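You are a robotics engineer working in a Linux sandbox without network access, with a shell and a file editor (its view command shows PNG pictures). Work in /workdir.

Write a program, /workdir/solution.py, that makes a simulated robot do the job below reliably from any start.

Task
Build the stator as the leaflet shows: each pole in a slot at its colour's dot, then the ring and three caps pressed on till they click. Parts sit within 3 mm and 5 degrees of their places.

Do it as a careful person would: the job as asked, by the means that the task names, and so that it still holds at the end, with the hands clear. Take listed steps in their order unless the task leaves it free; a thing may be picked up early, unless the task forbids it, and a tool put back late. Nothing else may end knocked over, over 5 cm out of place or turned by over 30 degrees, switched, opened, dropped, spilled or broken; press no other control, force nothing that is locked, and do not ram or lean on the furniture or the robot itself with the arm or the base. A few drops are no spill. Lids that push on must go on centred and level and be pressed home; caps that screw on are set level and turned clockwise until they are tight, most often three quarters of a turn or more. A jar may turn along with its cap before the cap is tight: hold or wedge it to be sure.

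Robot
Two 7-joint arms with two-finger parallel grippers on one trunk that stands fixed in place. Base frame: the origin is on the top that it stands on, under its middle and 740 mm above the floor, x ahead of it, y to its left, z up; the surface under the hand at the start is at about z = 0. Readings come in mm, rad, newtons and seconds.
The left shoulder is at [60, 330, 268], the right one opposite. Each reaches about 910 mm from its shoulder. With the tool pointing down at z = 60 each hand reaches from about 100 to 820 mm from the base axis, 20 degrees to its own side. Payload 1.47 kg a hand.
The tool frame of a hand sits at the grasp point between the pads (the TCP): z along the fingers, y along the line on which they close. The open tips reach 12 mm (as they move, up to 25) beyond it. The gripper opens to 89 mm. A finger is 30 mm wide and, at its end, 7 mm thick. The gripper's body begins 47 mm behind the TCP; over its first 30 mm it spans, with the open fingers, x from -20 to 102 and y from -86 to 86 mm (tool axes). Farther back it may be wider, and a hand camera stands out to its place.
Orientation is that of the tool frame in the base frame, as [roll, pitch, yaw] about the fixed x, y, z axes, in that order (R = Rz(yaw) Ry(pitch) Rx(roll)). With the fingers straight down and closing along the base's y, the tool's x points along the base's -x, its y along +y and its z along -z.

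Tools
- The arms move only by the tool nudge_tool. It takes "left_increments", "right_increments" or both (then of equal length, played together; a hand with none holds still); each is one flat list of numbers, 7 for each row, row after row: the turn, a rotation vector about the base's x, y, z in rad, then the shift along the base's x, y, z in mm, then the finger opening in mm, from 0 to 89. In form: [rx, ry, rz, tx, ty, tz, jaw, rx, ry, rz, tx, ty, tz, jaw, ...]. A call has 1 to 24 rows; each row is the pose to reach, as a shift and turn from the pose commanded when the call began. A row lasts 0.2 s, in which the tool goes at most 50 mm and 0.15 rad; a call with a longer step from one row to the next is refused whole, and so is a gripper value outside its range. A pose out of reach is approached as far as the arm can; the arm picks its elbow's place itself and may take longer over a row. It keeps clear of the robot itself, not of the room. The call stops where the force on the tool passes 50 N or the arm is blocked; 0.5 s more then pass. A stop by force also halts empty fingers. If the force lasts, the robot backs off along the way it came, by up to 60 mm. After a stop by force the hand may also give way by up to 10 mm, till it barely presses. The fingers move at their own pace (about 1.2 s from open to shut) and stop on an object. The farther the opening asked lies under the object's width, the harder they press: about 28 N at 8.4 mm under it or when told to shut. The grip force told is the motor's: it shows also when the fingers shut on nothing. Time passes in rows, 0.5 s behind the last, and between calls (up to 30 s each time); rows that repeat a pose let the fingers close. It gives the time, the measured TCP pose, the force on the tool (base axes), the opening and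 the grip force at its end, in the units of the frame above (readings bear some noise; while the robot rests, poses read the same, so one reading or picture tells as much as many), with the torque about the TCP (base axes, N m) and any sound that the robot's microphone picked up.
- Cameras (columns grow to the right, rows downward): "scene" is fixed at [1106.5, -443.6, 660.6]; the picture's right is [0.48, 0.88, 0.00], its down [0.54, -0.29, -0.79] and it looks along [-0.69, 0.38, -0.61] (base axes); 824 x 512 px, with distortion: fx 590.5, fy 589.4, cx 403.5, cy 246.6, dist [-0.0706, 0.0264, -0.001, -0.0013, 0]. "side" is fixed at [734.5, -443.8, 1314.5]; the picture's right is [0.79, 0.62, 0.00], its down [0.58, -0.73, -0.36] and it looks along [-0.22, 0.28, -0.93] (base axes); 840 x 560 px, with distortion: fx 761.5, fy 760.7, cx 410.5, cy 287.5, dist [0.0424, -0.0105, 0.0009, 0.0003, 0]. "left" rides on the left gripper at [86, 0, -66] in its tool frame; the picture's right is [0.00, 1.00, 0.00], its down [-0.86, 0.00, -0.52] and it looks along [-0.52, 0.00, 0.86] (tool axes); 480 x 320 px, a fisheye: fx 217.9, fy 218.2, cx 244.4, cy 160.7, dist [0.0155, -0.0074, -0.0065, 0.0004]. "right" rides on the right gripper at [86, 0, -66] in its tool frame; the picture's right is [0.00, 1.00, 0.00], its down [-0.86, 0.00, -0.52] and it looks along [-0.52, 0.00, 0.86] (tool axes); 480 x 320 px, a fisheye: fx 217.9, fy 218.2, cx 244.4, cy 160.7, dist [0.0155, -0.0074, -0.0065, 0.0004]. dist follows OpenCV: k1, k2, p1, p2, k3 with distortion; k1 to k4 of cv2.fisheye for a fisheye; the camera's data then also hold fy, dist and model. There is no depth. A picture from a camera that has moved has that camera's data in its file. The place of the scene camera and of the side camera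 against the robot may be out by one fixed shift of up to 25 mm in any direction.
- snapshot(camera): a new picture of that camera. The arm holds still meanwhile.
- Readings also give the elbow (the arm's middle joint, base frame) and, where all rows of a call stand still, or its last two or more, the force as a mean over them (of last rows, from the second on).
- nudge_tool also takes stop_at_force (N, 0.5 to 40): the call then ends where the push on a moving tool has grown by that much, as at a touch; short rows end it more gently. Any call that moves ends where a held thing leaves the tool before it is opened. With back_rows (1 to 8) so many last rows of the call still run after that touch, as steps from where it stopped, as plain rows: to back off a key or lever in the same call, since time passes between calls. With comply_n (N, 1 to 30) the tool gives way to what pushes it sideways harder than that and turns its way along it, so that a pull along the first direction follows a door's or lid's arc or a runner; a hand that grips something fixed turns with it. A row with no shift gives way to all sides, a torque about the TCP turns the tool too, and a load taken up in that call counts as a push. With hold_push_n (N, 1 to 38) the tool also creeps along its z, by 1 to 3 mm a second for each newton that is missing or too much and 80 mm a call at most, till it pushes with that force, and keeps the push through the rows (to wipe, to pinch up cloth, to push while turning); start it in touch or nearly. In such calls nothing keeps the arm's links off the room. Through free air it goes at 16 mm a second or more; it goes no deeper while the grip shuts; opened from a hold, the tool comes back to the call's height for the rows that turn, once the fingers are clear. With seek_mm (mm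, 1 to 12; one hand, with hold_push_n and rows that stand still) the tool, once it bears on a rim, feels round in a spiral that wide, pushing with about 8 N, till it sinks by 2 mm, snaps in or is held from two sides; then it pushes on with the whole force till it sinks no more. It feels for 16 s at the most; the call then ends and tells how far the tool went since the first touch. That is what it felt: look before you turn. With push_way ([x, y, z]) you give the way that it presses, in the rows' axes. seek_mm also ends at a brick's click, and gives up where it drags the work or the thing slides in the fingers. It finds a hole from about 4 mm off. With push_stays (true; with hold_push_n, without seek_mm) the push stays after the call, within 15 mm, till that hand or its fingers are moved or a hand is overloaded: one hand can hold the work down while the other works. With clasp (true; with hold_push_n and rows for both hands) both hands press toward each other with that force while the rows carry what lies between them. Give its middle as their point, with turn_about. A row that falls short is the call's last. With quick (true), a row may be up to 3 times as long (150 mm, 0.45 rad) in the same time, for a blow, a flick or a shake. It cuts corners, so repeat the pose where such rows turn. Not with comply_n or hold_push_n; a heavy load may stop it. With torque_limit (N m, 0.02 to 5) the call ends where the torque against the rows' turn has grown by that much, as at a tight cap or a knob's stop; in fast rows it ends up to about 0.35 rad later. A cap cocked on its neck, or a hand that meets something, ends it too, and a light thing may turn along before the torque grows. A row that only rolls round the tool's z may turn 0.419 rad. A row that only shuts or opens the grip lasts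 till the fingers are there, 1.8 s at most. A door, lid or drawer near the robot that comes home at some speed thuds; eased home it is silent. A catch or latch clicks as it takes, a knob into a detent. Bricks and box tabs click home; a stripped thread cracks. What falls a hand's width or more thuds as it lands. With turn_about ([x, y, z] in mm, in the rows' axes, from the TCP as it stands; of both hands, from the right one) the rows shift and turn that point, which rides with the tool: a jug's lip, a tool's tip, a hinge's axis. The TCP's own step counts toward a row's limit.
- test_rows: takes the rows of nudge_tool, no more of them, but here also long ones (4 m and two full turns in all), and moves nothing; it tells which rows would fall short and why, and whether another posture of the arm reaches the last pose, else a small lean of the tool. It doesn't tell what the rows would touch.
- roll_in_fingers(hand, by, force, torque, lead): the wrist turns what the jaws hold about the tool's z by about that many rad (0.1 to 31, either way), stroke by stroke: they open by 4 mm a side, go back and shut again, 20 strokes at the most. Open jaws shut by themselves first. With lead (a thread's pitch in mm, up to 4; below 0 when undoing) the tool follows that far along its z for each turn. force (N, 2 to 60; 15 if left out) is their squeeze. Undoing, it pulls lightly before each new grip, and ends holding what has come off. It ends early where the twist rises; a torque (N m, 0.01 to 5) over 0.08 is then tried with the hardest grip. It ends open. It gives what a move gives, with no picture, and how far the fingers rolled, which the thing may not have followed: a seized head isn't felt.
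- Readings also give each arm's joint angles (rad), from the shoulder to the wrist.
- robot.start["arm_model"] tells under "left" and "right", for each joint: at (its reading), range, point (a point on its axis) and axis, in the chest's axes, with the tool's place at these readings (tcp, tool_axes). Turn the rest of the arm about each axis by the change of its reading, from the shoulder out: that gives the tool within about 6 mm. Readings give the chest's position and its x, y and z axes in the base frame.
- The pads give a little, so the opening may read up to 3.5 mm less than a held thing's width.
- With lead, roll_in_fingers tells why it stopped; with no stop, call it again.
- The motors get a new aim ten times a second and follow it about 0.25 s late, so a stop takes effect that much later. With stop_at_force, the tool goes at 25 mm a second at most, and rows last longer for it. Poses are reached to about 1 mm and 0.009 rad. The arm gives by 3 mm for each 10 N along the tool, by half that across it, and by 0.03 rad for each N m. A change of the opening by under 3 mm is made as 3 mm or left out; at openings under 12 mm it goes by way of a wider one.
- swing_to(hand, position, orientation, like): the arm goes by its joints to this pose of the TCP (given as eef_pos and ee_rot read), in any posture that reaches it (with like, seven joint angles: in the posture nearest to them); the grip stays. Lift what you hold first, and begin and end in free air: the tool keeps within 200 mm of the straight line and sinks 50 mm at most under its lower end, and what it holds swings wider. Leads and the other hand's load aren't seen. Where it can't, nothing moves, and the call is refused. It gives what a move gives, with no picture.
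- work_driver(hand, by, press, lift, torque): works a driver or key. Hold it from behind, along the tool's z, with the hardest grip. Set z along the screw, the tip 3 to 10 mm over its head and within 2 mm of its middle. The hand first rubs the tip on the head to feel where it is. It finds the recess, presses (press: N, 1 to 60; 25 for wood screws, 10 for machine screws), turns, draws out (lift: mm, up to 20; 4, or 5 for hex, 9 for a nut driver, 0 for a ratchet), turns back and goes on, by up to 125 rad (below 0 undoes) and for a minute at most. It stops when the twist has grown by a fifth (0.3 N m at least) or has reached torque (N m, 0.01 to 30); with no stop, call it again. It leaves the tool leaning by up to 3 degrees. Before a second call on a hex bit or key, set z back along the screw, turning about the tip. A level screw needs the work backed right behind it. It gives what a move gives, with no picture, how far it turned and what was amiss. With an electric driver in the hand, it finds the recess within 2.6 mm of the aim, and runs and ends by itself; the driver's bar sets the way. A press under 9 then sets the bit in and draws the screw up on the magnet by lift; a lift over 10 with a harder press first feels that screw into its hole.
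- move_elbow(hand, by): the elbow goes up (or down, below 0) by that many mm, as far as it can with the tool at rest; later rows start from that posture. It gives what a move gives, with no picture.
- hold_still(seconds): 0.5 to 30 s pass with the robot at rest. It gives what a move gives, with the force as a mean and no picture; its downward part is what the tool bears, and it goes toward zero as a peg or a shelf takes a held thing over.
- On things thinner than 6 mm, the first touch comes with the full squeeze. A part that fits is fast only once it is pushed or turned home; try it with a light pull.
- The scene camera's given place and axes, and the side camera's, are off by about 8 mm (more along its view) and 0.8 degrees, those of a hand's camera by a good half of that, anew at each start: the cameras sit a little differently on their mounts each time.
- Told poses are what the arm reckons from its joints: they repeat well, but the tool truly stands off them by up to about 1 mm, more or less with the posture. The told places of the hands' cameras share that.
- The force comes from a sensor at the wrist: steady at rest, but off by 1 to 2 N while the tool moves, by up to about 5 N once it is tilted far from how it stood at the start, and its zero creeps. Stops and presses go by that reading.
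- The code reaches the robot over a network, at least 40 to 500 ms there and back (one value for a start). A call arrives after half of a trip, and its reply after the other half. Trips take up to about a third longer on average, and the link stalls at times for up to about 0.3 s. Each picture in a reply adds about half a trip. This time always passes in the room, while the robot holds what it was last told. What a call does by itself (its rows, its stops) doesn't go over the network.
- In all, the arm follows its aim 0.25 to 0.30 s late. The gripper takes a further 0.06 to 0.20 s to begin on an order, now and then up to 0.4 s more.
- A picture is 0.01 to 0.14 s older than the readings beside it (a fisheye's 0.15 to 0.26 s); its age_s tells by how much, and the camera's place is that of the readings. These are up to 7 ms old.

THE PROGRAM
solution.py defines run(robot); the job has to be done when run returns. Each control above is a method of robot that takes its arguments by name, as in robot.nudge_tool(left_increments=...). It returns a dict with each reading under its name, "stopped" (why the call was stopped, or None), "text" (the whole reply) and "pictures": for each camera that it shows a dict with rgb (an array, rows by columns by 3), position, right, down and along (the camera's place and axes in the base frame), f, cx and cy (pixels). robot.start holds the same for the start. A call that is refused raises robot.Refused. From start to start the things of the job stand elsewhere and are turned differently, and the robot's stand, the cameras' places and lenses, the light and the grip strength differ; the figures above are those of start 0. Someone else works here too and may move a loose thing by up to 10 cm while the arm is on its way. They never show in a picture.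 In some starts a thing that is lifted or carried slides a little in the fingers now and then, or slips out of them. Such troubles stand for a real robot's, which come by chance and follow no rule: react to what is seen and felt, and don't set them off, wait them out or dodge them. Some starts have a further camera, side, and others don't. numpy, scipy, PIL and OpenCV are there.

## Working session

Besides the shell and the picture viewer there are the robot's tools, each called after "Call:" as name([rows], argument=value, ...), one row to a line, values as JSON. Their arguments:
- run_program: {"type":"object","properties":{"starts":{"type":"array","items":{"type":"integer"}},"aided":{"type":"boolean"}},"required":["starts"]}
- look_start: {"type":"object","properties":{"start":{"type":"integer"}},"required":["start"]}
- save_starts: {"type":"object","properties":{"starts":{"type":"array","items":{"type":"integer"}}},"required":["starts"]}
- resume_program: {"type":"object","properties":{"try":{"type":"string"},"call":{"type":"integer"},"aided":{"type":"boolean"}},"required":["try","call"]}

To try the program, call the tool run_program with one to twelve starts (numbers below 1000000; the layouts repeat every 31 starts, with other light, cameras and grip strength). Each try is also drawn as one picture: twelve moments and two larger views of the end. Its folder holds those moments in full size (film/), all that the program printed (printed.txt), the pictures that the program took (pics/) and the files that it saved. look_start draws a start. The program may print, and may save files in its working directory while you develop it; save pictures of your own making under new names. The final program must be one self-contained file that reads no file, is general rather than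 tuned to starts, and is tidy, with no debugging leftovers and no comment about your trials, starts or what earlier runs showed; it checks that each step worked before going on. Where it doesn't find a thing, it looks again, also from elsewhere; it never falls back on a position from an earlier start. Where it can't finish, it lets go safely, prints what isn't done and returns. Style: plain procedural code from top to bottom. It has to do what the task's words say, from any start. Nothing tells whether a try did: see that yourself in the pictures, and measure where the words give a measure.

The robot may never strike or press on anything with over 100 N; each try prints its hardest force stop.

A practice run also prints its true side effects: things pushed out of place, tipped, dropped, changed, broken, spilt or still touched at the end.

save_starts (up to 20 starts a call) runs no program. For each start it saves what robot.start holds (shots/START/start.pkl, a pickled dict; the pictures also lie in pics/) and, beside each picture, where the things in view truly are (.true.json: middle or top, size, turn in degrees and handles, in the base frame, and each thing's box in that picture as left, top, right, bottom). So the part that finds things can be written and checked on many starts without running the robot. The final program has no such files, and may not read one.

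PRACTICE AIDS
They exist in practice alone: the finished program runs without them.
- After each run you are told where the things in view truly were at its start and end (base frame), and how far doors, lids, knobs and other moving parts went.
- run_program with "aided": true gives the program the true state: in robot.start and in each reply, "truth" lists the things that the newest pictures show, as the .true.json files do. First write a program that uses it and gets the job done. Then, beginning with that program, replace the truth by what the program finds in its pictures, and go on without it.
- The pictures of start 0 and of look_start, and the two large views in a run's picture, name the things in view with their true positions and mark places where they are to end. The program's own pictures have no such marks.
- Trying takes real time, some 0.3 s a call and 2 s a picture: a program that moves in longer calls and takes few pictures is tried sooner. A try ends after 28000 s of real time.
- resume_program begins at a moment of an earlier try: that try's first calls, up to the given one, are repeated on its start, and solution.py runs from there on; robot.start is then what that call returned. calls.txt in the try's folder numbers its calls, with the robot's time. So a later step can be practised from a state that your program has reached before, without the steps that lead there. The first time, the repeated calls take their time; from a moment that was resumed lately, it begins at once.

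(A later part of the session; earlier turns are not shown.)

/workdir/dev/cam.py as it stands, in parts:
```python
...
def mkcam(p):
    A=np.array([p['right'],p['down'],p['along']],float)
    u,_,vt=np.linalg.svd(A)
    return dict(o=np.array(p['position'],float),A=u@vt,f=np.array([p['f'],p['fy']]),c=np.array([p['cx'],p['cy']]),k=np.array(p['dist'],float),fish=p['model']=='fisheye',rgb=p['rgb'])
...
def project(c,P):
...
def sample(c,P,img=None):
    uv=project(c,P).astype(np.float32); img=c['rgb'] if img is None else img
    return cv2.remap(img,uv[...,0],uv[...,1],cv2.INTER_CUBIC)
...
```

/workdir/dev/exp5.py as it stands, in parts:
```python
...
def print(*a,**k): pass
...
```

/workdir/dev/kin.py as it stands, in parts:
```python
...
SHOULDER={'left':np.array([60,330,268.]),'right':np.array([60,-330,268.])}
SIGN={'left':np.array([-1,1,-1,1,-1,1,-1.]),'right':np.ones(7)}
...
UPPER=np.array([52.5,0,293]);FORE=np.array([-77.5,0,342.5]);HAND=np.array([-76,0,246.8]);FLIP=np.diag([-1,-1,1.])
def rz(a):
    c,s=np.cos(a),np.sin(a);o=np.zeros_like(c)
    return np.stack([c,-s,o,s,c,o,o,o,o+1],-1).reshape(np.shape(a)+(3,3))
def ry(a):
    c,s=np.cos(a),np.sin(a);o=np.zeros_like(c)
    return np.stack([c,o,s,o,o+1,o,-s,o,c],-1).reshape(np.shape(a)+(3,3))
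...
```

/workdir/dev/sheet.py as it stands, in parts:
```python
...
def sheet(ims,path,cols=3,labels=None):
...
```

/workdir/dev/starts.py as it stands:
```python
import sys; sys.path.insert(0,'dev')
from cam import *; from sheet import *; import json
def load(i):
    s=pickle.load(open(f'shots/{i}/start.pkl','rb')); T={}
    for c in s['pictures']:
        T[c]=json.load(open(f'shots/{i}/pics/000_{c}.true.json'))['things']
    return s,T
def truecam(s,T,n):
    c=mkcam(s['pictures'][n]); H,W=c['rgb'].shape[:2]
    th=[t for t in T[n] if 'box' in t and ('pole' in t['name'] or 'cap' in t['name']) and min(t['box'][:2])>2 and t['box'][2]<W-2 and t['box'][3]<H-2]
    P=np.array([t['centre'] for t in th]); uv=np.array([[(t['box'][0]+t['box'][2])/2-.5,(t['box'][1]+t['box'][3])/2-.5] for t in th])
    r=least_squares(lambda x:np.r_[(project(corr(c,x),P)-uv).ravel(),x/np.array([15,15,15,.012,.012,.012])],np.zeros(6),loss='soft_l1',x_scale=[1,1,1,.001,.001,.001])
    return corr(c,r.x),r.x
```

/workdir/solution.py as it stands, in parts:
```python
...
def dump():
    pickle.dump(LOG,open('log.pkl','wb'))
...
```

```bash
cd /workdir; d=$(ls -d runs/* | tail -1); echo $d; cut -c1-420 $d/printed.txt
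```

```text
runs/008_start0
want elbow [258.96 479.84 430.99]
swing left [330.  60. 200.] -> [328.3, 55.4, 192.7] like [-0.84  1.05  1.97  2.31 -0.93  1.48  1.55] dq [ 0.03 -0.09 -0.05 -0.03  0.05 -0.03 -0.13] stop stopped (left hand): the arm was blocked (upper arm on something outside); the commanded pose is now the measured one dt 5.1
   got elbow [254.1, 462.0, 451.0] [-0.1, 0.1, 0.0]
    ['the left upper arm leant on something, up to 35 N', 'hardest press of base, trunk or arm so far: 54 N', 'stops so far: 1', 'stopped (left hand): the arm was blocked (upper arm on something outside); the commanded pose is now the measured one']
want elbow [277.12 480.3  405.39]
swing left [330.  60. 200.] -> [326.5, 54.1, 193.1] like [-0.79  1.15  1.98  2.3  -1.    1.57  1.6 ] dq [-0.07 -0.29 -0.05 -0.    0.18 -0.19 -0.22] stop stopped (left hand): the arm was blocked (upper arm on something outside); the commanded pose is now the measured one dt 2.0
   got elbow [235.1, 458.0, 472.1] [0.0, 0.1, -0.1]
    ['the left upper arm leant on something, up to 56 N', 'hardest press of base, trunk or arm so far: 56 N', 'stops so far: 2', 'stopped (left hand): the arm was blocked (upper arm on something outside); the commanded pose is now the measured one']
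want elbow [277.12 480.3  405.39]
swing left [330.  60. 200.] -> [326.7, 56.7, 196.0] like [-0.79  1.15  1.98  2.3  -1.    1.57  1.6 ] dq [-0.11 -0.31 -0.03  0.01  0.2  -0.21 -0.21] stop stopped (left hand): the arm was blocked (upper arm on something outside); the commanded pose is now the measured one dt 2.1
   got elbow [226.1, 460.1, 478.2] [0.1, -0.2, -0.2]
    ['the left upper arm leant on something, up to 44 N', 'hardest press of base, trunk or arm so far: 56 N', 'stops so far: 3', 'stopped (left hand): the arm was blocked (upper arm on something outside); the commanded pose is now the measured one']
want elbow [277.12 480.3  405.39]
swing left [330.  60. 200.] -> [327.4, 58.6, 198.4] like [-0.79  1.15  1.98  2.3  -1.    1.57  1.6 ] dq [-0.14 -0.33 -0.01  0.02  0.21 -0.23 -0.2 ] stop stopped (left hand): the arm was blocked (upper arm on something outside); the commanded pose is now the measured one dt 2.1
   got elbow [219.9, 462.0, 481.1] [0.2, 0.1, 0.0]
    ['the left upper arm leant on something, up to 44 N', 'hardest press of base, trunk or arm so far: 56 N', 'stops so far: 4', 'stopped (left hand): the arm was blocked (upper arm on something outside); the commanded pose is now the measured one']
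into carrier
swing left [472.  46.  50.] -> [472.4, 45.3, 50.5] like [-0.1   0.49  0.73  2.1  -0.5   0.73  0.95] dq [ 0.01  0.   -0.01 -0.01  0.01  0.01 -0.01] stop None dt 2.4
    ['hardest press of base, trunk or arm so far: 56 N', 'stops so far: 4']
    [('stator carrier', [472.0, 46.0, 32.0], -179.0, 0), ('stator leaflet', [439.0, 328.0, 133.0], -4.0, 0)]
near carrier
swing left [472.  46. 100.] -> [472.3, 46.6, 100.2] like [-0.01  0.33  0.64  2.09 -0.28  0.8   0.8 ] dq [ 0.03 -0.01 -0.03  0.    0.02 -0.   -0.02] stop None dt 1.8
    ['hardest press of base, trunk or arm so far: 56 N', 'stops so far: 4']
before leaflet
swing left [439. 170. 100.] -> [439.0, 170.8, 100.3] like [-0.5   0.02  0.9   2.43 -0.03  0.7  -1.15] dq [ 0.13 -0.01 -0.13  0.    0.01 -0.   -0.01] stop None dt 3.2
    ['hardest press of base, trunk or arm so far: 56 N', 'stops so far: 4']
behind leaflet
swing left [720. 330. 100.] -> [720.5, 330.4, 99.5] like [-0.08  0.79  0.12  1.27 -0.1   1.09  0.05] dq [-0.    0.    0.   -0.01 -0.01  0.    0.01] stop None dt 2.6
    ['hardest press of base, trunk or arm so far: 56 N', 'stops so far: 4']
    [('stator carrier', [472.0, 46.0, 32.0], -179.0, 0), ('stator leaflet', [445.0, 336.0, 133.0], -1.0, 0)]
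other side of leaflet
swing left [190. 200. 100.] -> [189.6, 200.5, 100.3] like [-1.15  0.49  2.22  2.74  2.59 -0.79 -1.6 ] dq [ 0.07  0.06 -0.03  0.02 -0.07 -0.03  0.1 ] stop None dt 4.4
    ['hardest press of base, trunk or arm so far: 56 N', 'stops so far: 4']
    [('stator carrier', [472.0, 46.0, 32.0], -179.0, 0), ('stator leaflet', [445.0, 336.0, 133.0], -1.0, 0)]
in leaflet
swing left [439. 310. 100.] -> [438.4, 310.6, 100.2] like [-1.03 -0.18  1.09  2.54  0.24  0.7  -1.7 ] dq [ 0.07  0.02 -0.07 -0.   -0.03 -0.    0.02] stop None dt 4.1
    ['hardest press of base, trunk or arm so far: 56 N', 'stops so far: 4']
    [('stator carrier', [472.0, 46.0, 32.0], -179.0, 0), ('stator leaflet', [437.0, 375.0, 133.0], 0.0, 0), ('plate fan leaf', [450.0, 731.0, 133.0], 180.0, 0)]
in mast
REFUSED left [  0.   0. 100.] [ 1.01 -0.31  0.77  2.68  0.33  0.71  1.5 ] it found no way there; nothing moved
in other hand
REFUSED left [ 337. -180.  344.] [-1.7  -0.44  2.6   1.19  0.22  1.57  0.95] it found no way there; nothing moved
                                                                                                                                                                                                                                                                                                                                                                                                                                    
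```

```bash
cd /workdir; cat > dev/t6.py <<'E'
import sys; sys.path.insert(0,'dev')
from starts import *
ims=[];lab=[]
for i in eval(sys.argv[1]):
    s,T=load(i)
    L=[t for n in T for t in T[n] if t['name']=='stator leaflet'][0]
    for n in ('scene','side'):
        c,x=truecam(s,T,n)
        g=np.arange(-900,900,6.);X,Y=np.meshgrid(g+400,-g+100);P=np.stack([X,Y,0*X],-1)
        im=sample(c,P);q=(P-c['o'])@c['A'].T;im[(q[...,2]<=0)|(np.hypot(q[...,0],q[...,1])>q[...,2]*1.1)]=0
        a=np.radians(L['yaw']);R=np.array([[np.cos(a),-np.sin(a)],[np.sin(a),np.cos(a)]])
        pix=lambda p:np.int32(np.c_[(p[:,0]+500)/6,(1000-p[:,1])/6])
        cv2.polylines(im,[pix(np.array([[-210,-96],[210,-96],[210,96],[-210,96]])@R.T+L['centre'][:2])],True,(255,0,255),1)
        cv2.polylines(im,[pix(np.array([[-900,180],[900,180]])@R.T+L['centre'][:2])],False,(255,0,0),1)
        for p in pix(np.array([[60,330],[60,-330],[0,0]])): cv2.circle(im,tuple(map(int,p)),9,(0,255,255),1)
        ims.append(im);lab.append(f"{i} {L['centre'][:2]} {L['yaw']}")
sheet(ims,'view/a.png',6,lab)
E
python dev/t6.py "range(0,12)"; python - <<'E'
import sys; sys.path.insert(0,'dev')
from starts import *
for i in range(31):
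    s,T=load(i)
    L={t['name']:t for n in T for t in T[n]}
    l=L['stator leaflet'];c=L['stator carrier']
    a=np.radians(l['yaw']);n=np.array([-np.sin(a),np.cos(a)]);t=np.array([np.cos(a),np.sin(a)])
    print(i,l['centre'][:2],l['yaw'],'carrier',c['centre'][:2],'c in leaf',np.round([(np.array(c['centre'][:2])-l['centre'][:2])@t,(np.array(c['centre'][:2])-l['centre'][:2])@n]),'sh',[round((np.array(p)-l['centre'][:2])@n) for p in((60,330),(60,-330))],[ (k,v['centre'][:2],v['yaw']) for k,v in L.items() if 'stator' not in k and 'cap' not in k and 'ring' not in k][:2], np.round(s['pictures']['scene']['position']))
E
```

```text
0 [439.0, 328.0] -4.0 carrier [472.0, 46.0] c in leaf [  53. -279.] sh [-24, -683] [] [1106. -444.  661.]
1 [583.0, 295.0] -8.0 carrier [546.0, -11.0] c in leaf [   6. -308.] sh [-38, -692] [] [1131. -296.  671.]
2 [646.0, 347.0] -86.0 carrier [265.0, 300.0] c in leaf [  20. -383.] sh [-586, -632] [] [ 158. -502.  329.]
3 [626.0, 223.0] -83.0 carrier [366.0, 205.0] c in leaf [ -14. -260.] sh [-549, -629] [] [ -83. -249.  849.]
4 [585.0, 55.0] -43.0 carrier [383.0, -168.0] c in leaf [   4. -301.] sh [-157, -640] [] [ 472. -918.  635.]Traceback (most recent call last):
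  File "/workdir/dev/t6.py", line 6, in <module>
    L=[t for n in T for t in T[n] if t['name']=='stator leaflet'][0]
      ~~~~~~~~~~~~~~~~~~~~~~~~~~~~~~~~~~~~~~~~~~~~~~~~~~~~~~~~~~~^^^
IndexError: list index out of range
Traceback (most recent call last):
  File "<stdin>", line 6, in <module>
KeyError: 'stator leaflet'
```

View /workdir/view/a.png

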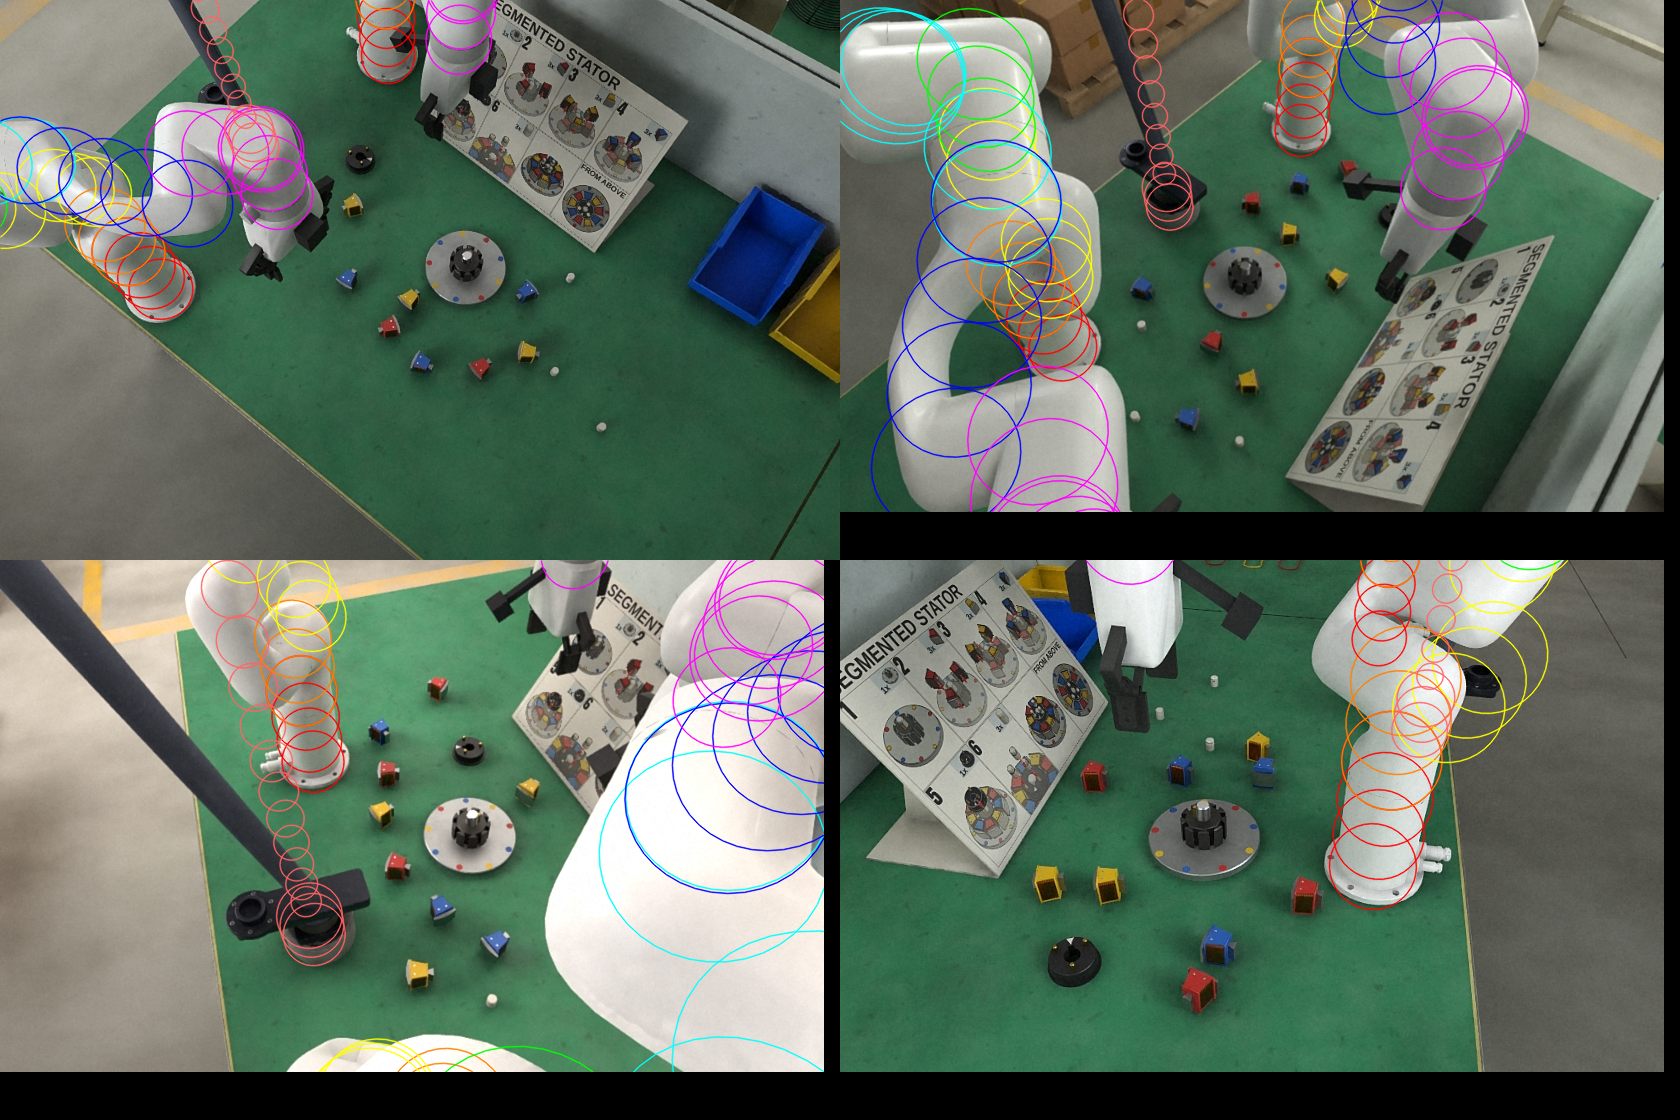

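```bash
cd /workdir; python - <<'E'
import sys; sys.path.insert(0,'dev')
from starts import *
for i in range(31):
    s,T=load(i)
    L={t['name']:t for n in T for t in T[n]}
    if 'stator leaflet' not in L or 'stator carrier' not in L: print(i,'MISSING',list(L)); continue
    l=L['stator leaflet'];c=L['stator carrier']
    a=np.radians(l['yaw']);n=np.array([-np.sin(a),np.cos(a)]);t=np.array([np.cos(a),np.sin(a)])
    parts=np.array([x['centre'][:2] for nn in T for x in T[nn] if 'leaflet' not in x['name']])
    print(i,l['centre'][:2],l['yaw'],'carrier',c['centre'][:2],np.round([(np.array(c['centre'][:2])-l['centre'][:2])@t,(np.array(c['centre'][:2])-l['centre'][:2])@n]),'nearest part',round(((parts-l['centre'][:2])@n).max()),'sh',[round((np.array(p)-l['centre'][:2])@n) for p in((60,330),(60,-330))],[ (k[:9],v['centre'][:2],v['yaw']) for k,v in L.items() if 'stator' not in k and 'cap' not in k and 'ring' not in k][:2],[n for n in T if any(x['name']=='stator leaflet' for x in T[n])])
E
sed -i "s/^    L=\[t for n in T for t in T\[n\] if t\['name'\]=='stator leaflet'\]\[0\]/    L=([t for n in T for t in T[n] if t['name']=='stator leaflet']+[dict(centre=[0,0,0],yaw=0)])[0]/" dev/t6.py; python dev/t6.py "range(0,12)"
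```

```text
0 [439.0, 328.0] -4.0 carrier [472.0, 46.0] [  53. -279.] nearest part -166 sh [-24, -683] [] ['scene', 'right', 'left', 'side']
1 [583.0, 295.0] -8.0 carrier [546.0, -11.0] [   6. -308.] nearest part -142 sh [-38, -692] [] ['scene', 'right', 'left', 'side']
2 [646.0, 347.0] -86.0 carrier [265.0, 300.0] [  20. -383.] nearest part 26 sh [-586, -632] [] ['scene', 'right', 'left', 'side']
3 [626.0, 223.0] -83.0 carrier [366.0, 205.0] [ -14. -260.] nearest part -19 sh [-549, -629] [] ['scene', 'right', 'left', 'side']
4 [585.0, 55.0] -43.0 carrier [383.0, -168.0] [   4. -301.] nearest part -184 sh [-157, -640] [] ['scene', 'right', 'left', 'side']
5 MISSING ['stator carrier', 'red stator pole', 'yellow stator pole', 'blue stator pole', 'connection ring', 'masking cap']
6 [517.0, 89.0] -79.0 carrier [215.0, -39.0] [  68. -321.] nearest part -60 sh [-403, -529] [] ['scene', 'right', 'left', 'side']
7 [602.0, 311.0] -17.0 carrier [559.0, -16.0] [  54. -325.] nearest part -147 sh [-140, -771] [] ['scene', 'right', 'left', 'side']
8 [472.0, 321.0] -7.0 carrier [454.0, 45.0] [  16. -276.] nearest part -182 sh [-41, -696] [] ['scene', 'right', 'left', 'side']
9 [526.0, 323.0] -10.0 carrier [415.0, -120.0] [ -32. -456.] nearest part -160 sh [-74, -724] [] ['scene', 'right', 'left', 'side']
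10 [571.0, 24.0] -40.0 carrier [360.0, -266.0] [  25. -358.] nearest part -179 sh [-94, -600] [] ['scene', 'right', 'left', 'side']
11 [638.0, 344.0] -89.0 carrier [373.0, 302.0] [  37. -266.] nearest part 59 sh [-578, -590] [] ['scene', 'right', 'left', 'side']
12 [545.0, 27.0] -37.0 carrier [363.0, -256.0] [  25. -336.] nearest part -174 sh [-50, -577] [] ['scene', 'right', 'left', 'side']
13 [437.0, 328.0] -13.0 carrier [459.0, -39.0] [ 104. -353.] nearest part -33 sh [-83, -726] [] ['scene', 'right', 'left', 'side']
14 [653.0, 269.0] -98.0 carrier [261.0, 224.0] [  99. -382.] nearest part -153 sh [-596, -504] [] ['scene', 'right', 'left', 'side']
15 [621.0, 221.0] -90.0 carrier [284.0, 317.0] [ -96. -337.] nearest part 84 sh [-561, -561] [] ['scene', 'right', 'left', 'side']
16 [550.0, -38.0] -85.0 carrier [212.0, -38.0] [ -29. -337.] nearest part 17 sh [-456, -514] [] ['scene', 'right', 'left', 'side']
17 [658.0, -12.0] -44.0 carrier [344.0, -237.0] [ -70. -380.] nearest part -161 sh [-169, -644] [] ['scene', 'right', 'left', 'side']
18 [669.0, -44.0] -42.0 carrier [372.0, -172.0] [-135. -294.] nearest part -66 sh [-130, -620] [] ['scene', 'right', 'left', 'side']
19 [625.0, 29.0] -45.0 carrier [381.0, -195.0] [ -14. -331.] nearest part -155 sh [-187, -653] [] ['scene', 'right', 'left', 'side']
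20 [588.0, 321.0] -97.0 carrier [245.0, 255.0] [ 107. -332.] nearest part 126 sh [-525, -445] [] ['scene', 'right', 'left', 'side']
21 [670.0, 372.0] -84.0 carrier [431.0, 285.0] [  62. -247.] nearest part -163 sh [-611, -680] [] ['scene', 'right', 'left', 'side']
22 [632.0, 241.0] -88.0 carrier [313.0, 266.0] [ -36. -318.] nearest part -178 sh [-569, -592] [] ['scene', 'right', 'left', 'side']
23 [611.0, 209.0] 6.0 carrier [500.0, -80.0] [-141. -276.] nearest part -130 sh [178, -478] [] ['scene', 'right', 'left', 'side']
24 [563.0, 363.0] -92.0 carrier [326.0, 237.0] [ 134. -232.] nearest part 111 sh [-502, -479] [] ['scene', 'right', 'left', 'side']
25 [624.0, 313.0] -87.0 carrier [379.0, 284.0] [  16. -246.] nearest part -166 sh [-562, -597] [] ['scene', 'right', 'left', 'side']
26 [563.0, 132.0] -83.0 carrier [266.0, 94.0] [   2. -299.] nearest part -13 sh [-475, -556] [] ['scene', 'right', 'left', 'side']
27 [590.0, 307.0] -3.0 carrier [555.0, -55.0] [ -16. -363.] nearest part -148 sh [-5, -664] [] ['scene', 'right', 'left', 'side']
28 [457.0, 307.0] -11.0 carrier [454.0, -73.0] [  70. -374.] nearest part -128 sh [-53, -701] [] ['scene', 'right', 'left', 'side']
29 [615.0, 273.0] -90.0 carrier [236.0, 177.0] [  96. -379.] nearest part 90 sh [-555, -555] [] ['scene', 'right', 'left', 'side']
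30 [563.0, 54.0] -42.0 carrier [376.0, -209.0] [  37. -321.] nearest part -147 sh [-131, -622] [] ['scene', 'right', 'left', 'side']
```

View /workdir/view/a.png

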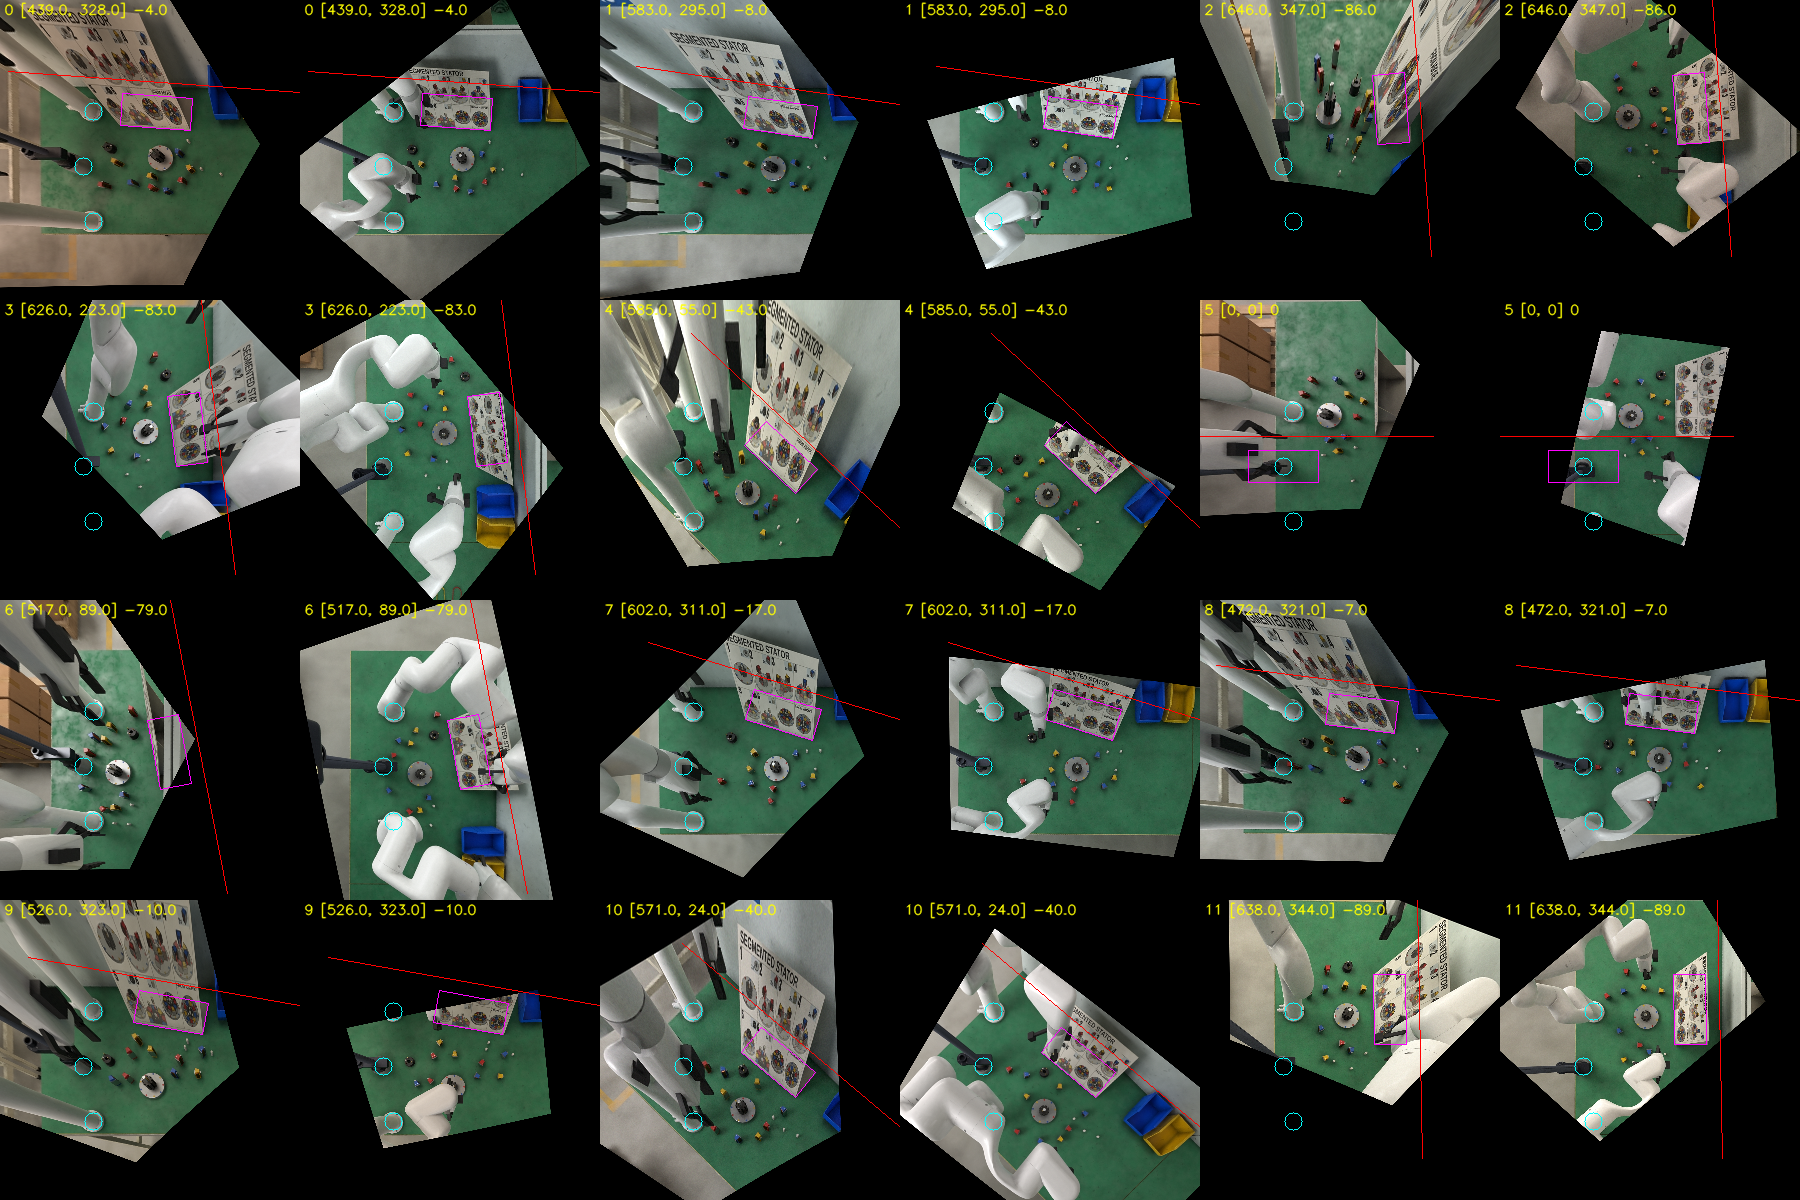

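```bash
cd /workdir; cat > dev/t7.py <<'E'
import sys; sys.path.insert(0,'dev')
from starts import *; from kin import *
def frames(h,q):
    q=np.asarray(q)*SIGN[h]
    R1=rz(q[...,0]);R2=R1@ry(q[...,1]);R3=R2@rz(q[...,2]);R4=R3@ry(q[...,3]);R5=R4@rz(q[...,4]);R6=R5@ry(q[...,5]);R7=R6@rz(q[...,6])@FLIP
    E=SHOULDER[h]+R3@UPPER;W=E+R4@FORE
    return [(np.zeros(3),np.eye(3)),(SHOULDER[h],R2),(E,R3),(E,R4),(W,R5),(W,R6),(W+R6@HAND,R7)]
def green(rgb):
    f=np.log(cv2.GaussianBlur(rgb.astype(np.float32),(0,0),1)+8)
    return (np.minimum(f[...,1]-f[...,0],f[...,1]-f[...,2])>.2)
g=np.arange(-200,201,8.);G=np.stack(np.meshgrid(g,g,g,indexing='ij'),-1)
ctr=[(0,0,180),(0,0,80),(0,0,-40),(-40,0,80),(0,0,-60),(-40,0,40),(0,0,-90)]
cnt={(h,k):np.zeros(G.shape[:3]) for h in SIGN for k in range(7)}
for i in range(31):
    s,T=load(i)
    for n in s['pictures']:
        try: c=truecam(s,T,n)[0] if n in('scene','side') else mkcam(s['pictures'][n])
        except Exception: continue
        m=green(c['rgb']).astype(np.uint8)
        for h in SIGN:
            for k,(o,R) in enumerate(frames(h,s[h+'_joint angles'])):
                if n==h and k: continue
                P=o+(G+ctr[k])@R.T;q=(P-c['o'])@c['A'].T
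                uv=project(c,P).astype(np.float32).reshape(-1,len(g),2)
                v=cv2.remap(m,uv[...,0],uv[...,1],0).reshape(G.shape[:3])*(q[...,2]>np.hypot(q[...,0],q[...,1])*(0.3 if c['fish'] else 1))
                cnt[h,k]+=v
ims=[];lab=[]
for h in SIGN:
  for ax in (1,0):
    for k in range(7):
        v=cnt[h,k].min(ax).T[::-1]
        im=cv2.resize(np.uint8(255*np.clip(1-v/4,0,1)),None,fx=5,fy=5,interpolation=0);im=np.dstack([im]*3)
        for t in range(-400,401,50):
            x=int((t-ctr[k][1-ax]+204)/8*5);y=int((204-t+ctr[k][2])/8*5);col=(255,0,0) if t==0 else (0,120,160)
            cv2.line(im,(x,0),(x,300),col,1);cv2.line(im,(0,y),(300,y),col,1)
        ims.append(im);lab.append(f"{h} {['mast','R2','R3','R4','R5','R6','tool'][k]} {'yx'[ax]}z")
sheet(ims,'view/a.png',7,lab)
E
time python dev/t7.py
```

```text
real	0m58.100s
user	0m47.039s
sys	0m11.801s
```

View /workdir/view/a.png

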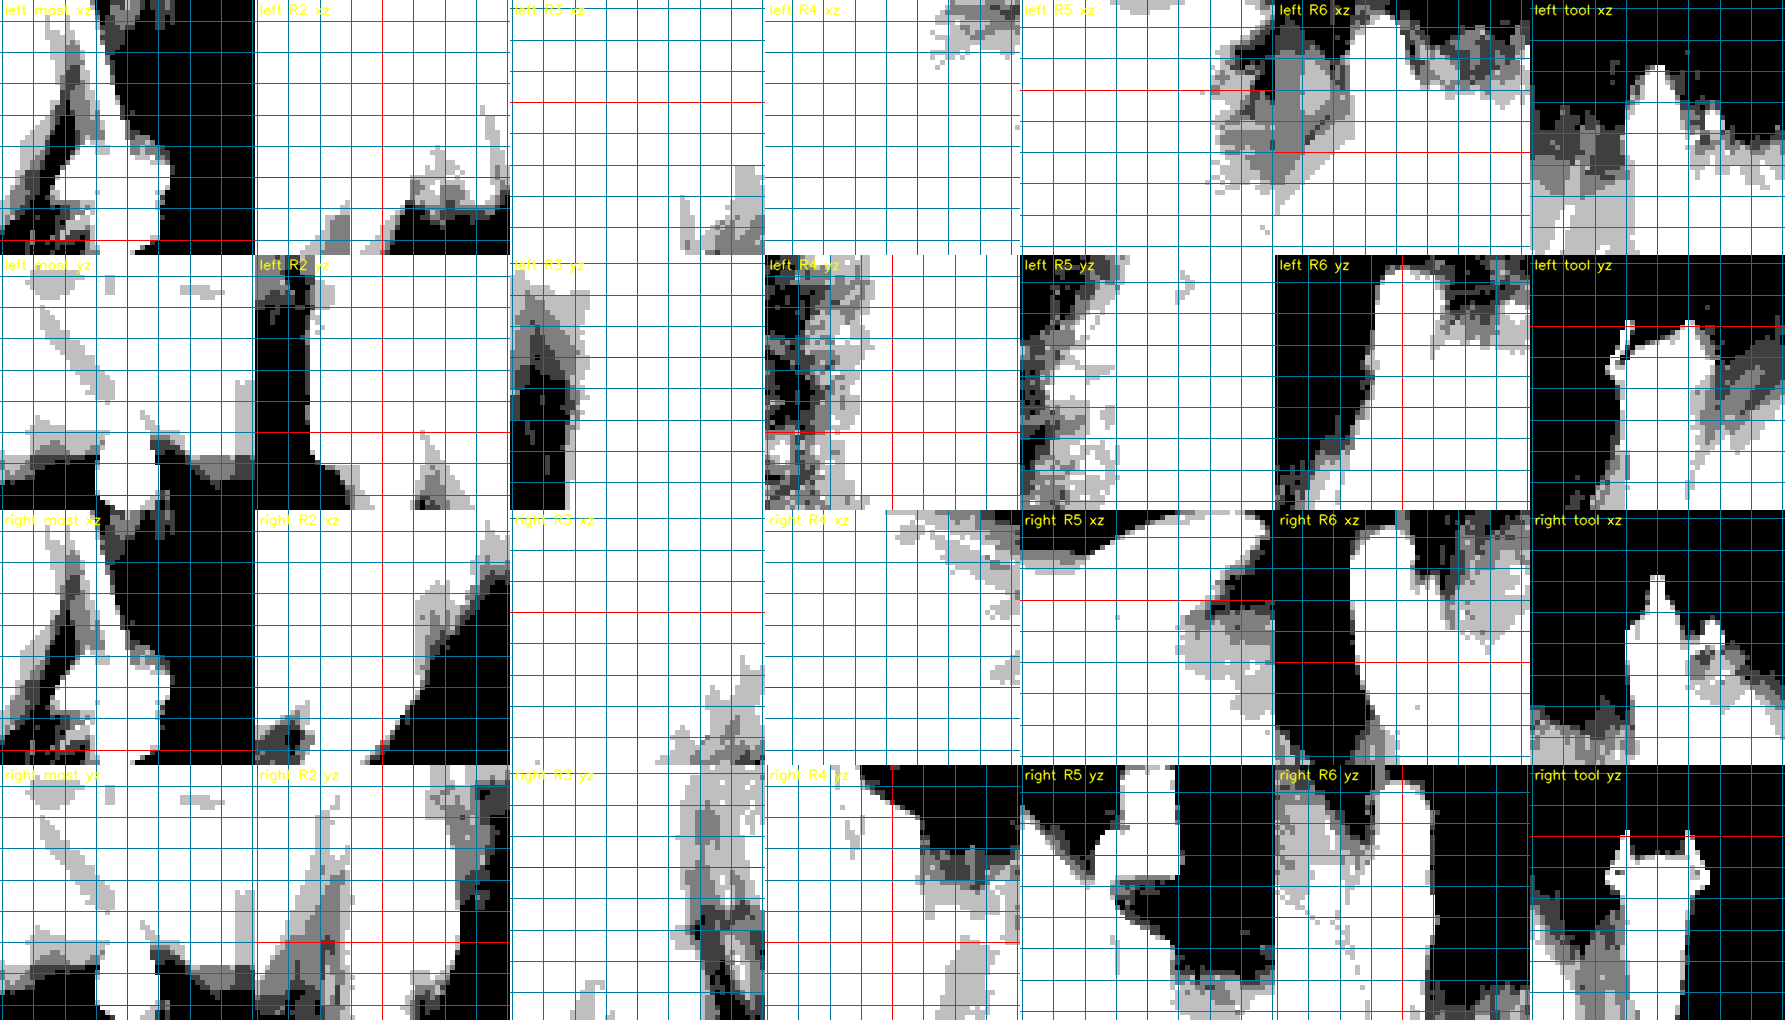

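```bash
cd /workdir; python - <<'E'
import sys; sys.path.insert(0,'dev')
from starts import *
np.set_printoptions(precision=1,suppress=True,linewidth=200)
for i in range(31):
    s,T=load(i)
    print(i,*[f"{np.int32(s[h+'_eef_pos'])} {np.round(s[h+'_ee_rot'],1)} q7 {s[h+'_joint angles'][6]:.1f} E{np.int32(s[h+'_elbow'])}" for h in('left','right')])
E
```

```text
0 [375 108 352] [3.1 0.  3.1] q7 -2.4 E[ 50 383 560] [ 337 -199  344] [-3.1  0.   3.1] q7 -2.4 E[  12 -467  528]
1 [358 157 341] [ 3.1  0.  -3.1] q7 -2.4 E[ 30 428 547] [ 400 -231  289] [-3.1  0.   3.1] q7 -2.4 E[  61 -489  519]
2 [395 503 338] [-3.1 -0.   3.1] q7 2.6 E[ 30 284 561] [462  15 254] [-3.1  0.   3.1] q7 -2.4 E[ 147 -268  545]
3 [382 524 294] [-3.1  0.   3.1] q7 2.6 E[ 23 294 561] [462  20 273] [ 3.1  0.  -3.1] q7 -2.4 E[ 146 -265  545]
4 [461  -6 279] [ 3.1 -0.   3.1] q7 -2.4 E[142 275 549] [ 373 -438  329] [-3.1  0.   3.1] q7 2.5 E[  15 -211  537]
5 [186 709 276] [-3.1  0.  -3.1] q7 1.9 E[ 63 303 564] [384  75 305] [-3.1  0.   3.1] q7 -2.2 E[ 119 -260  551]
6 [462 -22 314] [-3.1  0.   3.1] q7 -2.4 E[146 265 545] [ 408 -454  264] [-3.1  0.   3.1] q7 2.5 E[  48 -228  548]
7 [379  98 323] [-3.1  0.   3.1] q7 -2.5 E[ 43 364 562] [ 399 -233  317] [-3.1  0.  -3.1] q7 -2.4 E[  59 -486  521]
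8 [415 203 246] [-3.1 -0.  -3.1] q7 -2.7 E[ 30 371 561] [ 437 -151  247] [-3.1  0.  -3.1] q7 -2.5 E[  94 -397  556]
9 [369 129 324] [-3.1  0.  -3.1] q7 -2.4 E[ 42 403 556] [ 415 -205  255] [3.1 0.  3.1] q7 -2.4 E[  75 -464  534]
10 [390 -34 278] [ 3.1  0.  -3.1] q7 -2.3 E[104 281 558] [ 384 -541  341] [-3.1  0.  -3.1] q7 2.5 E[  45 -282  561]
11 [412 471 297] [-3.1  0.  -3.1] q7 2.7 E[ 23 297 562] [462  24 247] [-3.1  0.   3.1] q7 -2.4 E[ 151 -264  544]
12 [387 -59 326] [-3.1  0.  -3.1] q7 -2.3 E[114 268 553] [ 404 -497  316] [-3.1  0.  -3.1] q7 2.5 E[  49 -259  557]
13 [373 117 315] [3.1 0.  3.1] q7 -2.4 E[ 48 392 559] [ 351 -172  350] [ 3.1  0.  -3.1] q7 -2.4 E[  26 -442  542]
14 [450 455 259] [3.1 0.  3.1] q7 2.6 E[ 83 244 551] [388  54 290] [-3.1  0.   3.1] q7 -2.3 E[ 112 -272  554]
15 [305 415 285] [-3.1  0.   3.1] q7 2.6 E[-63 200 506] [455  82 282] [3.1 0.  3.1] q7 -2.3 E[ 165 -232  528]
16 [461 -21 303] [3.1 0.  3.1] q7 -2.4 E[145 265 546] [ 438 -491  276] [3.1 0.  3.1] q7 2.6 E[  75 -268  559]
17 [461 -22 352] [-3.1  0.  -3.1] q7 -2.4 E[148 260 544] [ 390 -540  254] [ 3.1  0.  -3.1] q7 2.5 E[  52 -290  563]
18 [460 -43 223] [ 3.1  0.  -3.1] q7 -2.4 E[161 252 537] [ 443 -470  313] [-3.1  0.  -3.1] q7 2.6 E[  75 -252  555]
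19 [461 -26 272] [-3.1 -0.  -3.1] q7 -2.4 E[147 260 544] [ 417 -485  318] [3.1 0.  3.1] q7 2.6 E[  51 -263  558]
20 [407 510 353] [3.1 0.  3.1] q7 2.6 E[ 38 297 562] [463   7 243] [-3.1  0.   3.1] q7 -2.4 E[ 145 -271  547]
21 [360 535 353] [3.1 0.  3.1] q7 2.4 E[ 31 267 557] [389  41 301] [-3.1  0.   3.1] q7 -2.3 E[ 107 -278  557]
22 [277 429 307] [ 3.1  0.  -3.1] q7 2.5 E[-64 181 494] [386  61 339] [ 3.1  0.  -3.1] q7 -2.3 E[ 116 -266  553]
23 [384  75 303] [-3.1  0.   3.1] q7 -2.5 E[ 52 342 565] [ 467 -319  275] [-3.1  0.   3.1] q7 -2.6 E[  88 -514  500]
24 [412 490 288] [-3.1  0.   3.1] q7 2.6 E[ 37 287 561] [462  16 265] [-3.1  0.   3.1] q7 -2.4 E[ 144 -268  546]
25 [363 527 350] [-3.1  0.  -3.1] q7 2.5 E[ 25 268 556] [386  61 292] [3.1 0.  3.1] q7 -2.3 E[ 115 -267  554]
26 [414 206 267] [-3.1  0.  -3.1] q7 -2.7 E[ 25 375 560] [ 370 -126  329] [-3.1  0.   3.1] q7 -2.4 E[  45 -402  556]
27 [416 202 247] [-3.1  0.   3.1] q7 -2.7 E[ 31 371 560] [ 369 -126  311] [-3.1  0.   3.1] q7 -2.5 E[  29 -385  558]
28 [381  87 305] [-3.1  0.  -3.1] q7 -2.5 E[ 48 355 564] [ 500 -314  257] [-3.1  0.   3.1] q7 -2.8 E[  91 -432  546]
29 [395 412 334] [-3.1  0.  -3.1] q7 2.7 E[  0 253 550] [462 -29 253] [3.1 0.  3.1] q7 -2.5 E[ 127 -288  554]
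30 [462 -21 254] [-3.1  0.   3.1] q7 -2.4 E[150 267 545] [ 450 -452  314] [ 3.1  0.  -3.1] q7 2.6 E[  71 -255  555]
```

```bash
mkdir -p /workdir/src && cd /workdir && cat > src/10_head.py <<'E'
"""Builds the stator: nine poles into their slots, then the ring, then three caps.

Lengths are in mm, angles in rad, forces in N; poses are given in the base frame.
"""
from types import SimpleNamespace

import cv2
import numpy as np
from scipy.optimize import least_squares
from scipy.spatial.transform import Rotation

HANDS = ("left", "right")
UP = np.array([0.0, 0.0, 1.0])

S = SimpleNamespace()  # what is known of the robot and the table; filled by run()


# ---------------------------------------------------------------- geometry

def rot_z(a):
    c, s = np.cos(a), np.sin(a)
    o = np.zeros_like(c)
    return np.stack([c, -s, o, s, c, o, o, o, o + 1], -1).reshape(np.shape(a) + (3, 3))


def rot_y(a):
    c, s = np.cos(a), np.sin(a)
    o = np.zeros_like(c)
    return np.stack([c, o, s, o, o + 1, o, -s, o, c], -1).reshape(np.shape(a) + (3, 3))


def rot(vector):
    return Rotation.from_rotvec(vector).as_matrix()


def rotvec(matrix):
    return Rotation.from_matrix(matrix).as_rotvec()


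def wrap(a):
    return (a + np.pi) % (2 * np.pi) - np.pi


def norm(v):
    return np.linalg.norm(v, axis=-1)


def heading(a):
    return np.stack([np.cos(a), np.sin(a), np.zeros_like(a, float)], -1)


def azimuth(v):
    return np.arctan2(v[..., 1], v[..., 0])


def at_height(p, z):
    return np.array([p[0], p[1], z], float)


def pointing_down(yaw, tilt=0.0):
    """Tool axes with the camera's side towards `yaw`; a tilt above 0 raises that side."""
    return rot_z(yaw) @ np.diag([1.0, -1.0, -1.0]) @ rot_y(tilt)


E
cat > src/20_camera.py <<'E'
# ---------------------------------------------------------------- cameras

def camera_of(picture):
    u, _, vt = np.linalg.svd(np.array([picture["right"], picture["down"], picture["along"]], float))
    return SimpleNamespace(origin=np.array(picture["position"], float), axes=u @ vt, rgb=picture["rgb"],
                           focal=np.array([picture["f"], picture.get("fy", picture["f"])]),
                           centre=np.array([picture["cx"], picture["cy"]]),
                           k=np.array(picture.get("dist", np.zeros(5)), float),
                           fisheye=picture.get("model") == "fisheye")


def remounted(cam, error):
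    """The camera shifted by error[:3] along its own axes and turned by error[3:]."""
    return SimpleNamespace(**{**vars(cam), "origin": cam.origin + error[:3] @ cam.axes,
                              "axes": rot(error[3:]) @ cam.axes})


def distort(cam, x, y):
    k, r2 = cam.k, x * x + y * y
    if cam.fisheye:
        s = 1 + r2 * (k[0] + r2 * (k[1] + r2 * (k[2] + r2 * k[3])))
        return np.stack([x * s, y * s], -1)
    s = 1 + r2 * (k[0] + r2 * (k[1] + r2 * k[4]))
    return np.stack([x * s + 2 * k[2] * x * y + k[3] * (r2 + 2 * x * x),
                     y * s + 2 * k[3] * x * y + k[2] * (r2 + 2 * y * y)], -1)


def project(cam, points):
    """Pixels of the points; far outside the picture for those out of the lens's field."""
    x, y, z = np.moveaxis((points - cam.origin) @ cam.axes.T, -1, 0)
    side = np.maximum(np.hypot(x, y), 1e-9)
    angle = np.arctan2(side, z)
    scale = (angle if cam.fisheye else np.tan(angle)) / side
    pixels = distort(cam, x * scale, y * scale) * cam.focal + cam.centre
    return np.where((angle < (1.4 if cam.fisheye else 0.9))[..., None], pixels, -1000.0)


def rays(cam, pixels):
    seen = (pixels - cam.centre) / cam.focal
    xy = seen
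    for _ in range(6):
        xy = xy + seen - distort(cam, xy[..., 0], xy[..., 1])
    side = np.maximum(norm(xy), 1e-9)[..., None]
    angle = side if cam.fisheye else np.arctan(side)
    return np.concatenate([xy / side * np.sin(angle), np.cos(angle)], -1) @ cam.axes


def on_level(cam, pixels, z):
    """Where the pixels' rays meet the level plane at height z."""
    v = rays(cam, pixels)
    return cam.origin + v * (z - cam.origin[2]) / np.minimum(v[..., 2:], -1e-3)


def look_up(cam, image, points):
    """Values of an image of this camera at the points (rows by columns by 3); 0 outside it."""
    return cv2.remap(image, project(cam, points).astype(np.float32), None, cv2.INTER_LINEAR)


E
cat > src/30_arm.py <<'E'
# ---------------------------------------------------------------- the arms

SHOULDER = {"left": np.array([60.0, 330.0, 268.0]), "right": np.array([60.0, -330.0, 268.0])}
JOINT_SIGN = {"left": np.array([-1, 1, -1, 1, -1, 1, -1]), "right": np.ones(7)}
JOINT_LOW = np.array([-3.054, -2.024, -3.054, -0.052, -3.054, -1.658, -3.054])
JOINT_HIGH = np.array([3.054, 2.059, 3.054, 3.159, 3.054, 3.106, 3.054])
UPPER_ARM = np.array([52.5, 0.0, 293.0])
FOREARM = np.array([-77.5, 0.0, 342.5])
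WRIST_TO_TCP = np.array([-76.0, 0.0, 246.8])
HALF_TURN = np.diag([-1.0, -1.0, 1.0])


def link_frames(hand, q):
    """Origin and axes of each link from the upper arm out; the last are the tool's."""
    q = np.moveaxis(q * JOINT_SIGN[hand], -1, 0)
    r2 = rot_z(q[0]) @ rot_y(q[1])
    r3 = r2 @ rot_z(q[2])
    r4 = r3 @ rot_y(q[3])
    r5 = r4 @ rot_z(q[4])
    r6 = r5 @ rot_y(q[5])
    elbow = SHOULDER[hand] + r3 @ UPPER_ARM
    wrist = elbow + r4 @ FOREARM
    return [(SHOULDER[hand] + 0 * elbow, r2), (elbow, r3), (elbow, r4), (wrist, r5), (wrist, r6),
            (wrist + r6 @ WRIST_TO_TCP, r6 @ rot_z(q[6]) @ HALF_TURN)]


def postures(hand, p, R):
    """Joint angles that put the tool at p with axes R, for a fine row of angles of the last joint."""
    q7 = np.linspace(-3, 3, 241)
    r6 = R @ HALF_TURN @ rot_z(-q7)
    span = p - r6 @ WRIST_TO_TCP - SHOULDER[hand]
    bend = (norm(span) ** 2 - UPPER_ARM @ UPPER_ARM - FOREARM @ FOREARM) / (2 * norm(UPPER_ARM) * norm(FOREARM))
    q4 = np.arctan2(*UPPER_ARM[::2]) - np.arctan2(*FOREARM[::2]) + np.arccos(np.clip(bend, -1, 1))
    span4, span6 = rot_y(-q4) @ UPPER_ARM + FOREARM, np.einsum("nij,ni->nj", r6, span)
    sine = -span6[:, 1] / span4[:, 0]
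    real = (abs(bend) < 1) & (abs(sine) < 1)
    found = []
    for q5 in (np.arcsin(np.clip(sine, -1, 1)), np.pi - np.arcsin(np.clip(sine, -1, 1))):
        q6 = np.arctan2(span4[:, 0] * np.cos(q5), span4[:, 2]) - np.arctan2(span6[:, 0], span6[:, 2])
        r3 = r6 @ rot_y(-q6) @ rot_z(-q5) @ rot_y(-q4)
        for s in (1, -1):
            q = np.stack([np.arctan2(s * r3[:, 1, 2], s * r3[:, 0, 2]), s * np.arccos(np.clip(r3[:, 2, 2], -1, 1)),
                          np.arctan2(s * r3[:, 2, 1], -s * r3[:, 2, 0]), q4, wrap(q5), wrap(q6), q7], 1)
            q = q * JOINT_SIGN[hand]
            found.append(q[real & (q > JOINT_LOW).all(1) & (q < JOINT_HIGH).all(1)])
    return np.vstack(found)


E
cat > dev/exp7.py <<'E'
import pickle
def run(robot):
    log=[('start',robot.start)]; r=robot.start
    def swing(h,q):
        p,R=link_frames(h,q)[-1]
        r=robot.swing_to(hand=h,position=p.tolist(),orientation=Rotation.from_matrix(R).as_euler('xyz').tolist(),like=q.tolist())
        print(h,np.round(np.array(r[h+'_joint angles'])-q,2),r['stopped'],r['clock']); return r
    for h in HANDS:
        q=np.array(r[h+'_joint angles']); p,R=link_frames(h,q)[-1]
        qs=postures(h,at_height(p,360),R); q=qs[np.argmin(norm(qs-q))]
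        for q7 in np.sign(q[6])*np.array([2.4,.8,-.8,-2.4]):
            q[6]=q7
            try: r=swing(h,q)
            except robot.Refused as e: print('REFUSED',e); continue
            robot.hold_still(seconds=.5)
            log.append((h,robot.snapshot(camera=h)))
    pickle.dump(log,open('log.pkl','wb'))
E
cat src/10_head.py src/20_camera.py src/30_arm.py dev/exp7.py dev/mute.txt > solution.py
```

```text
(no output)
```

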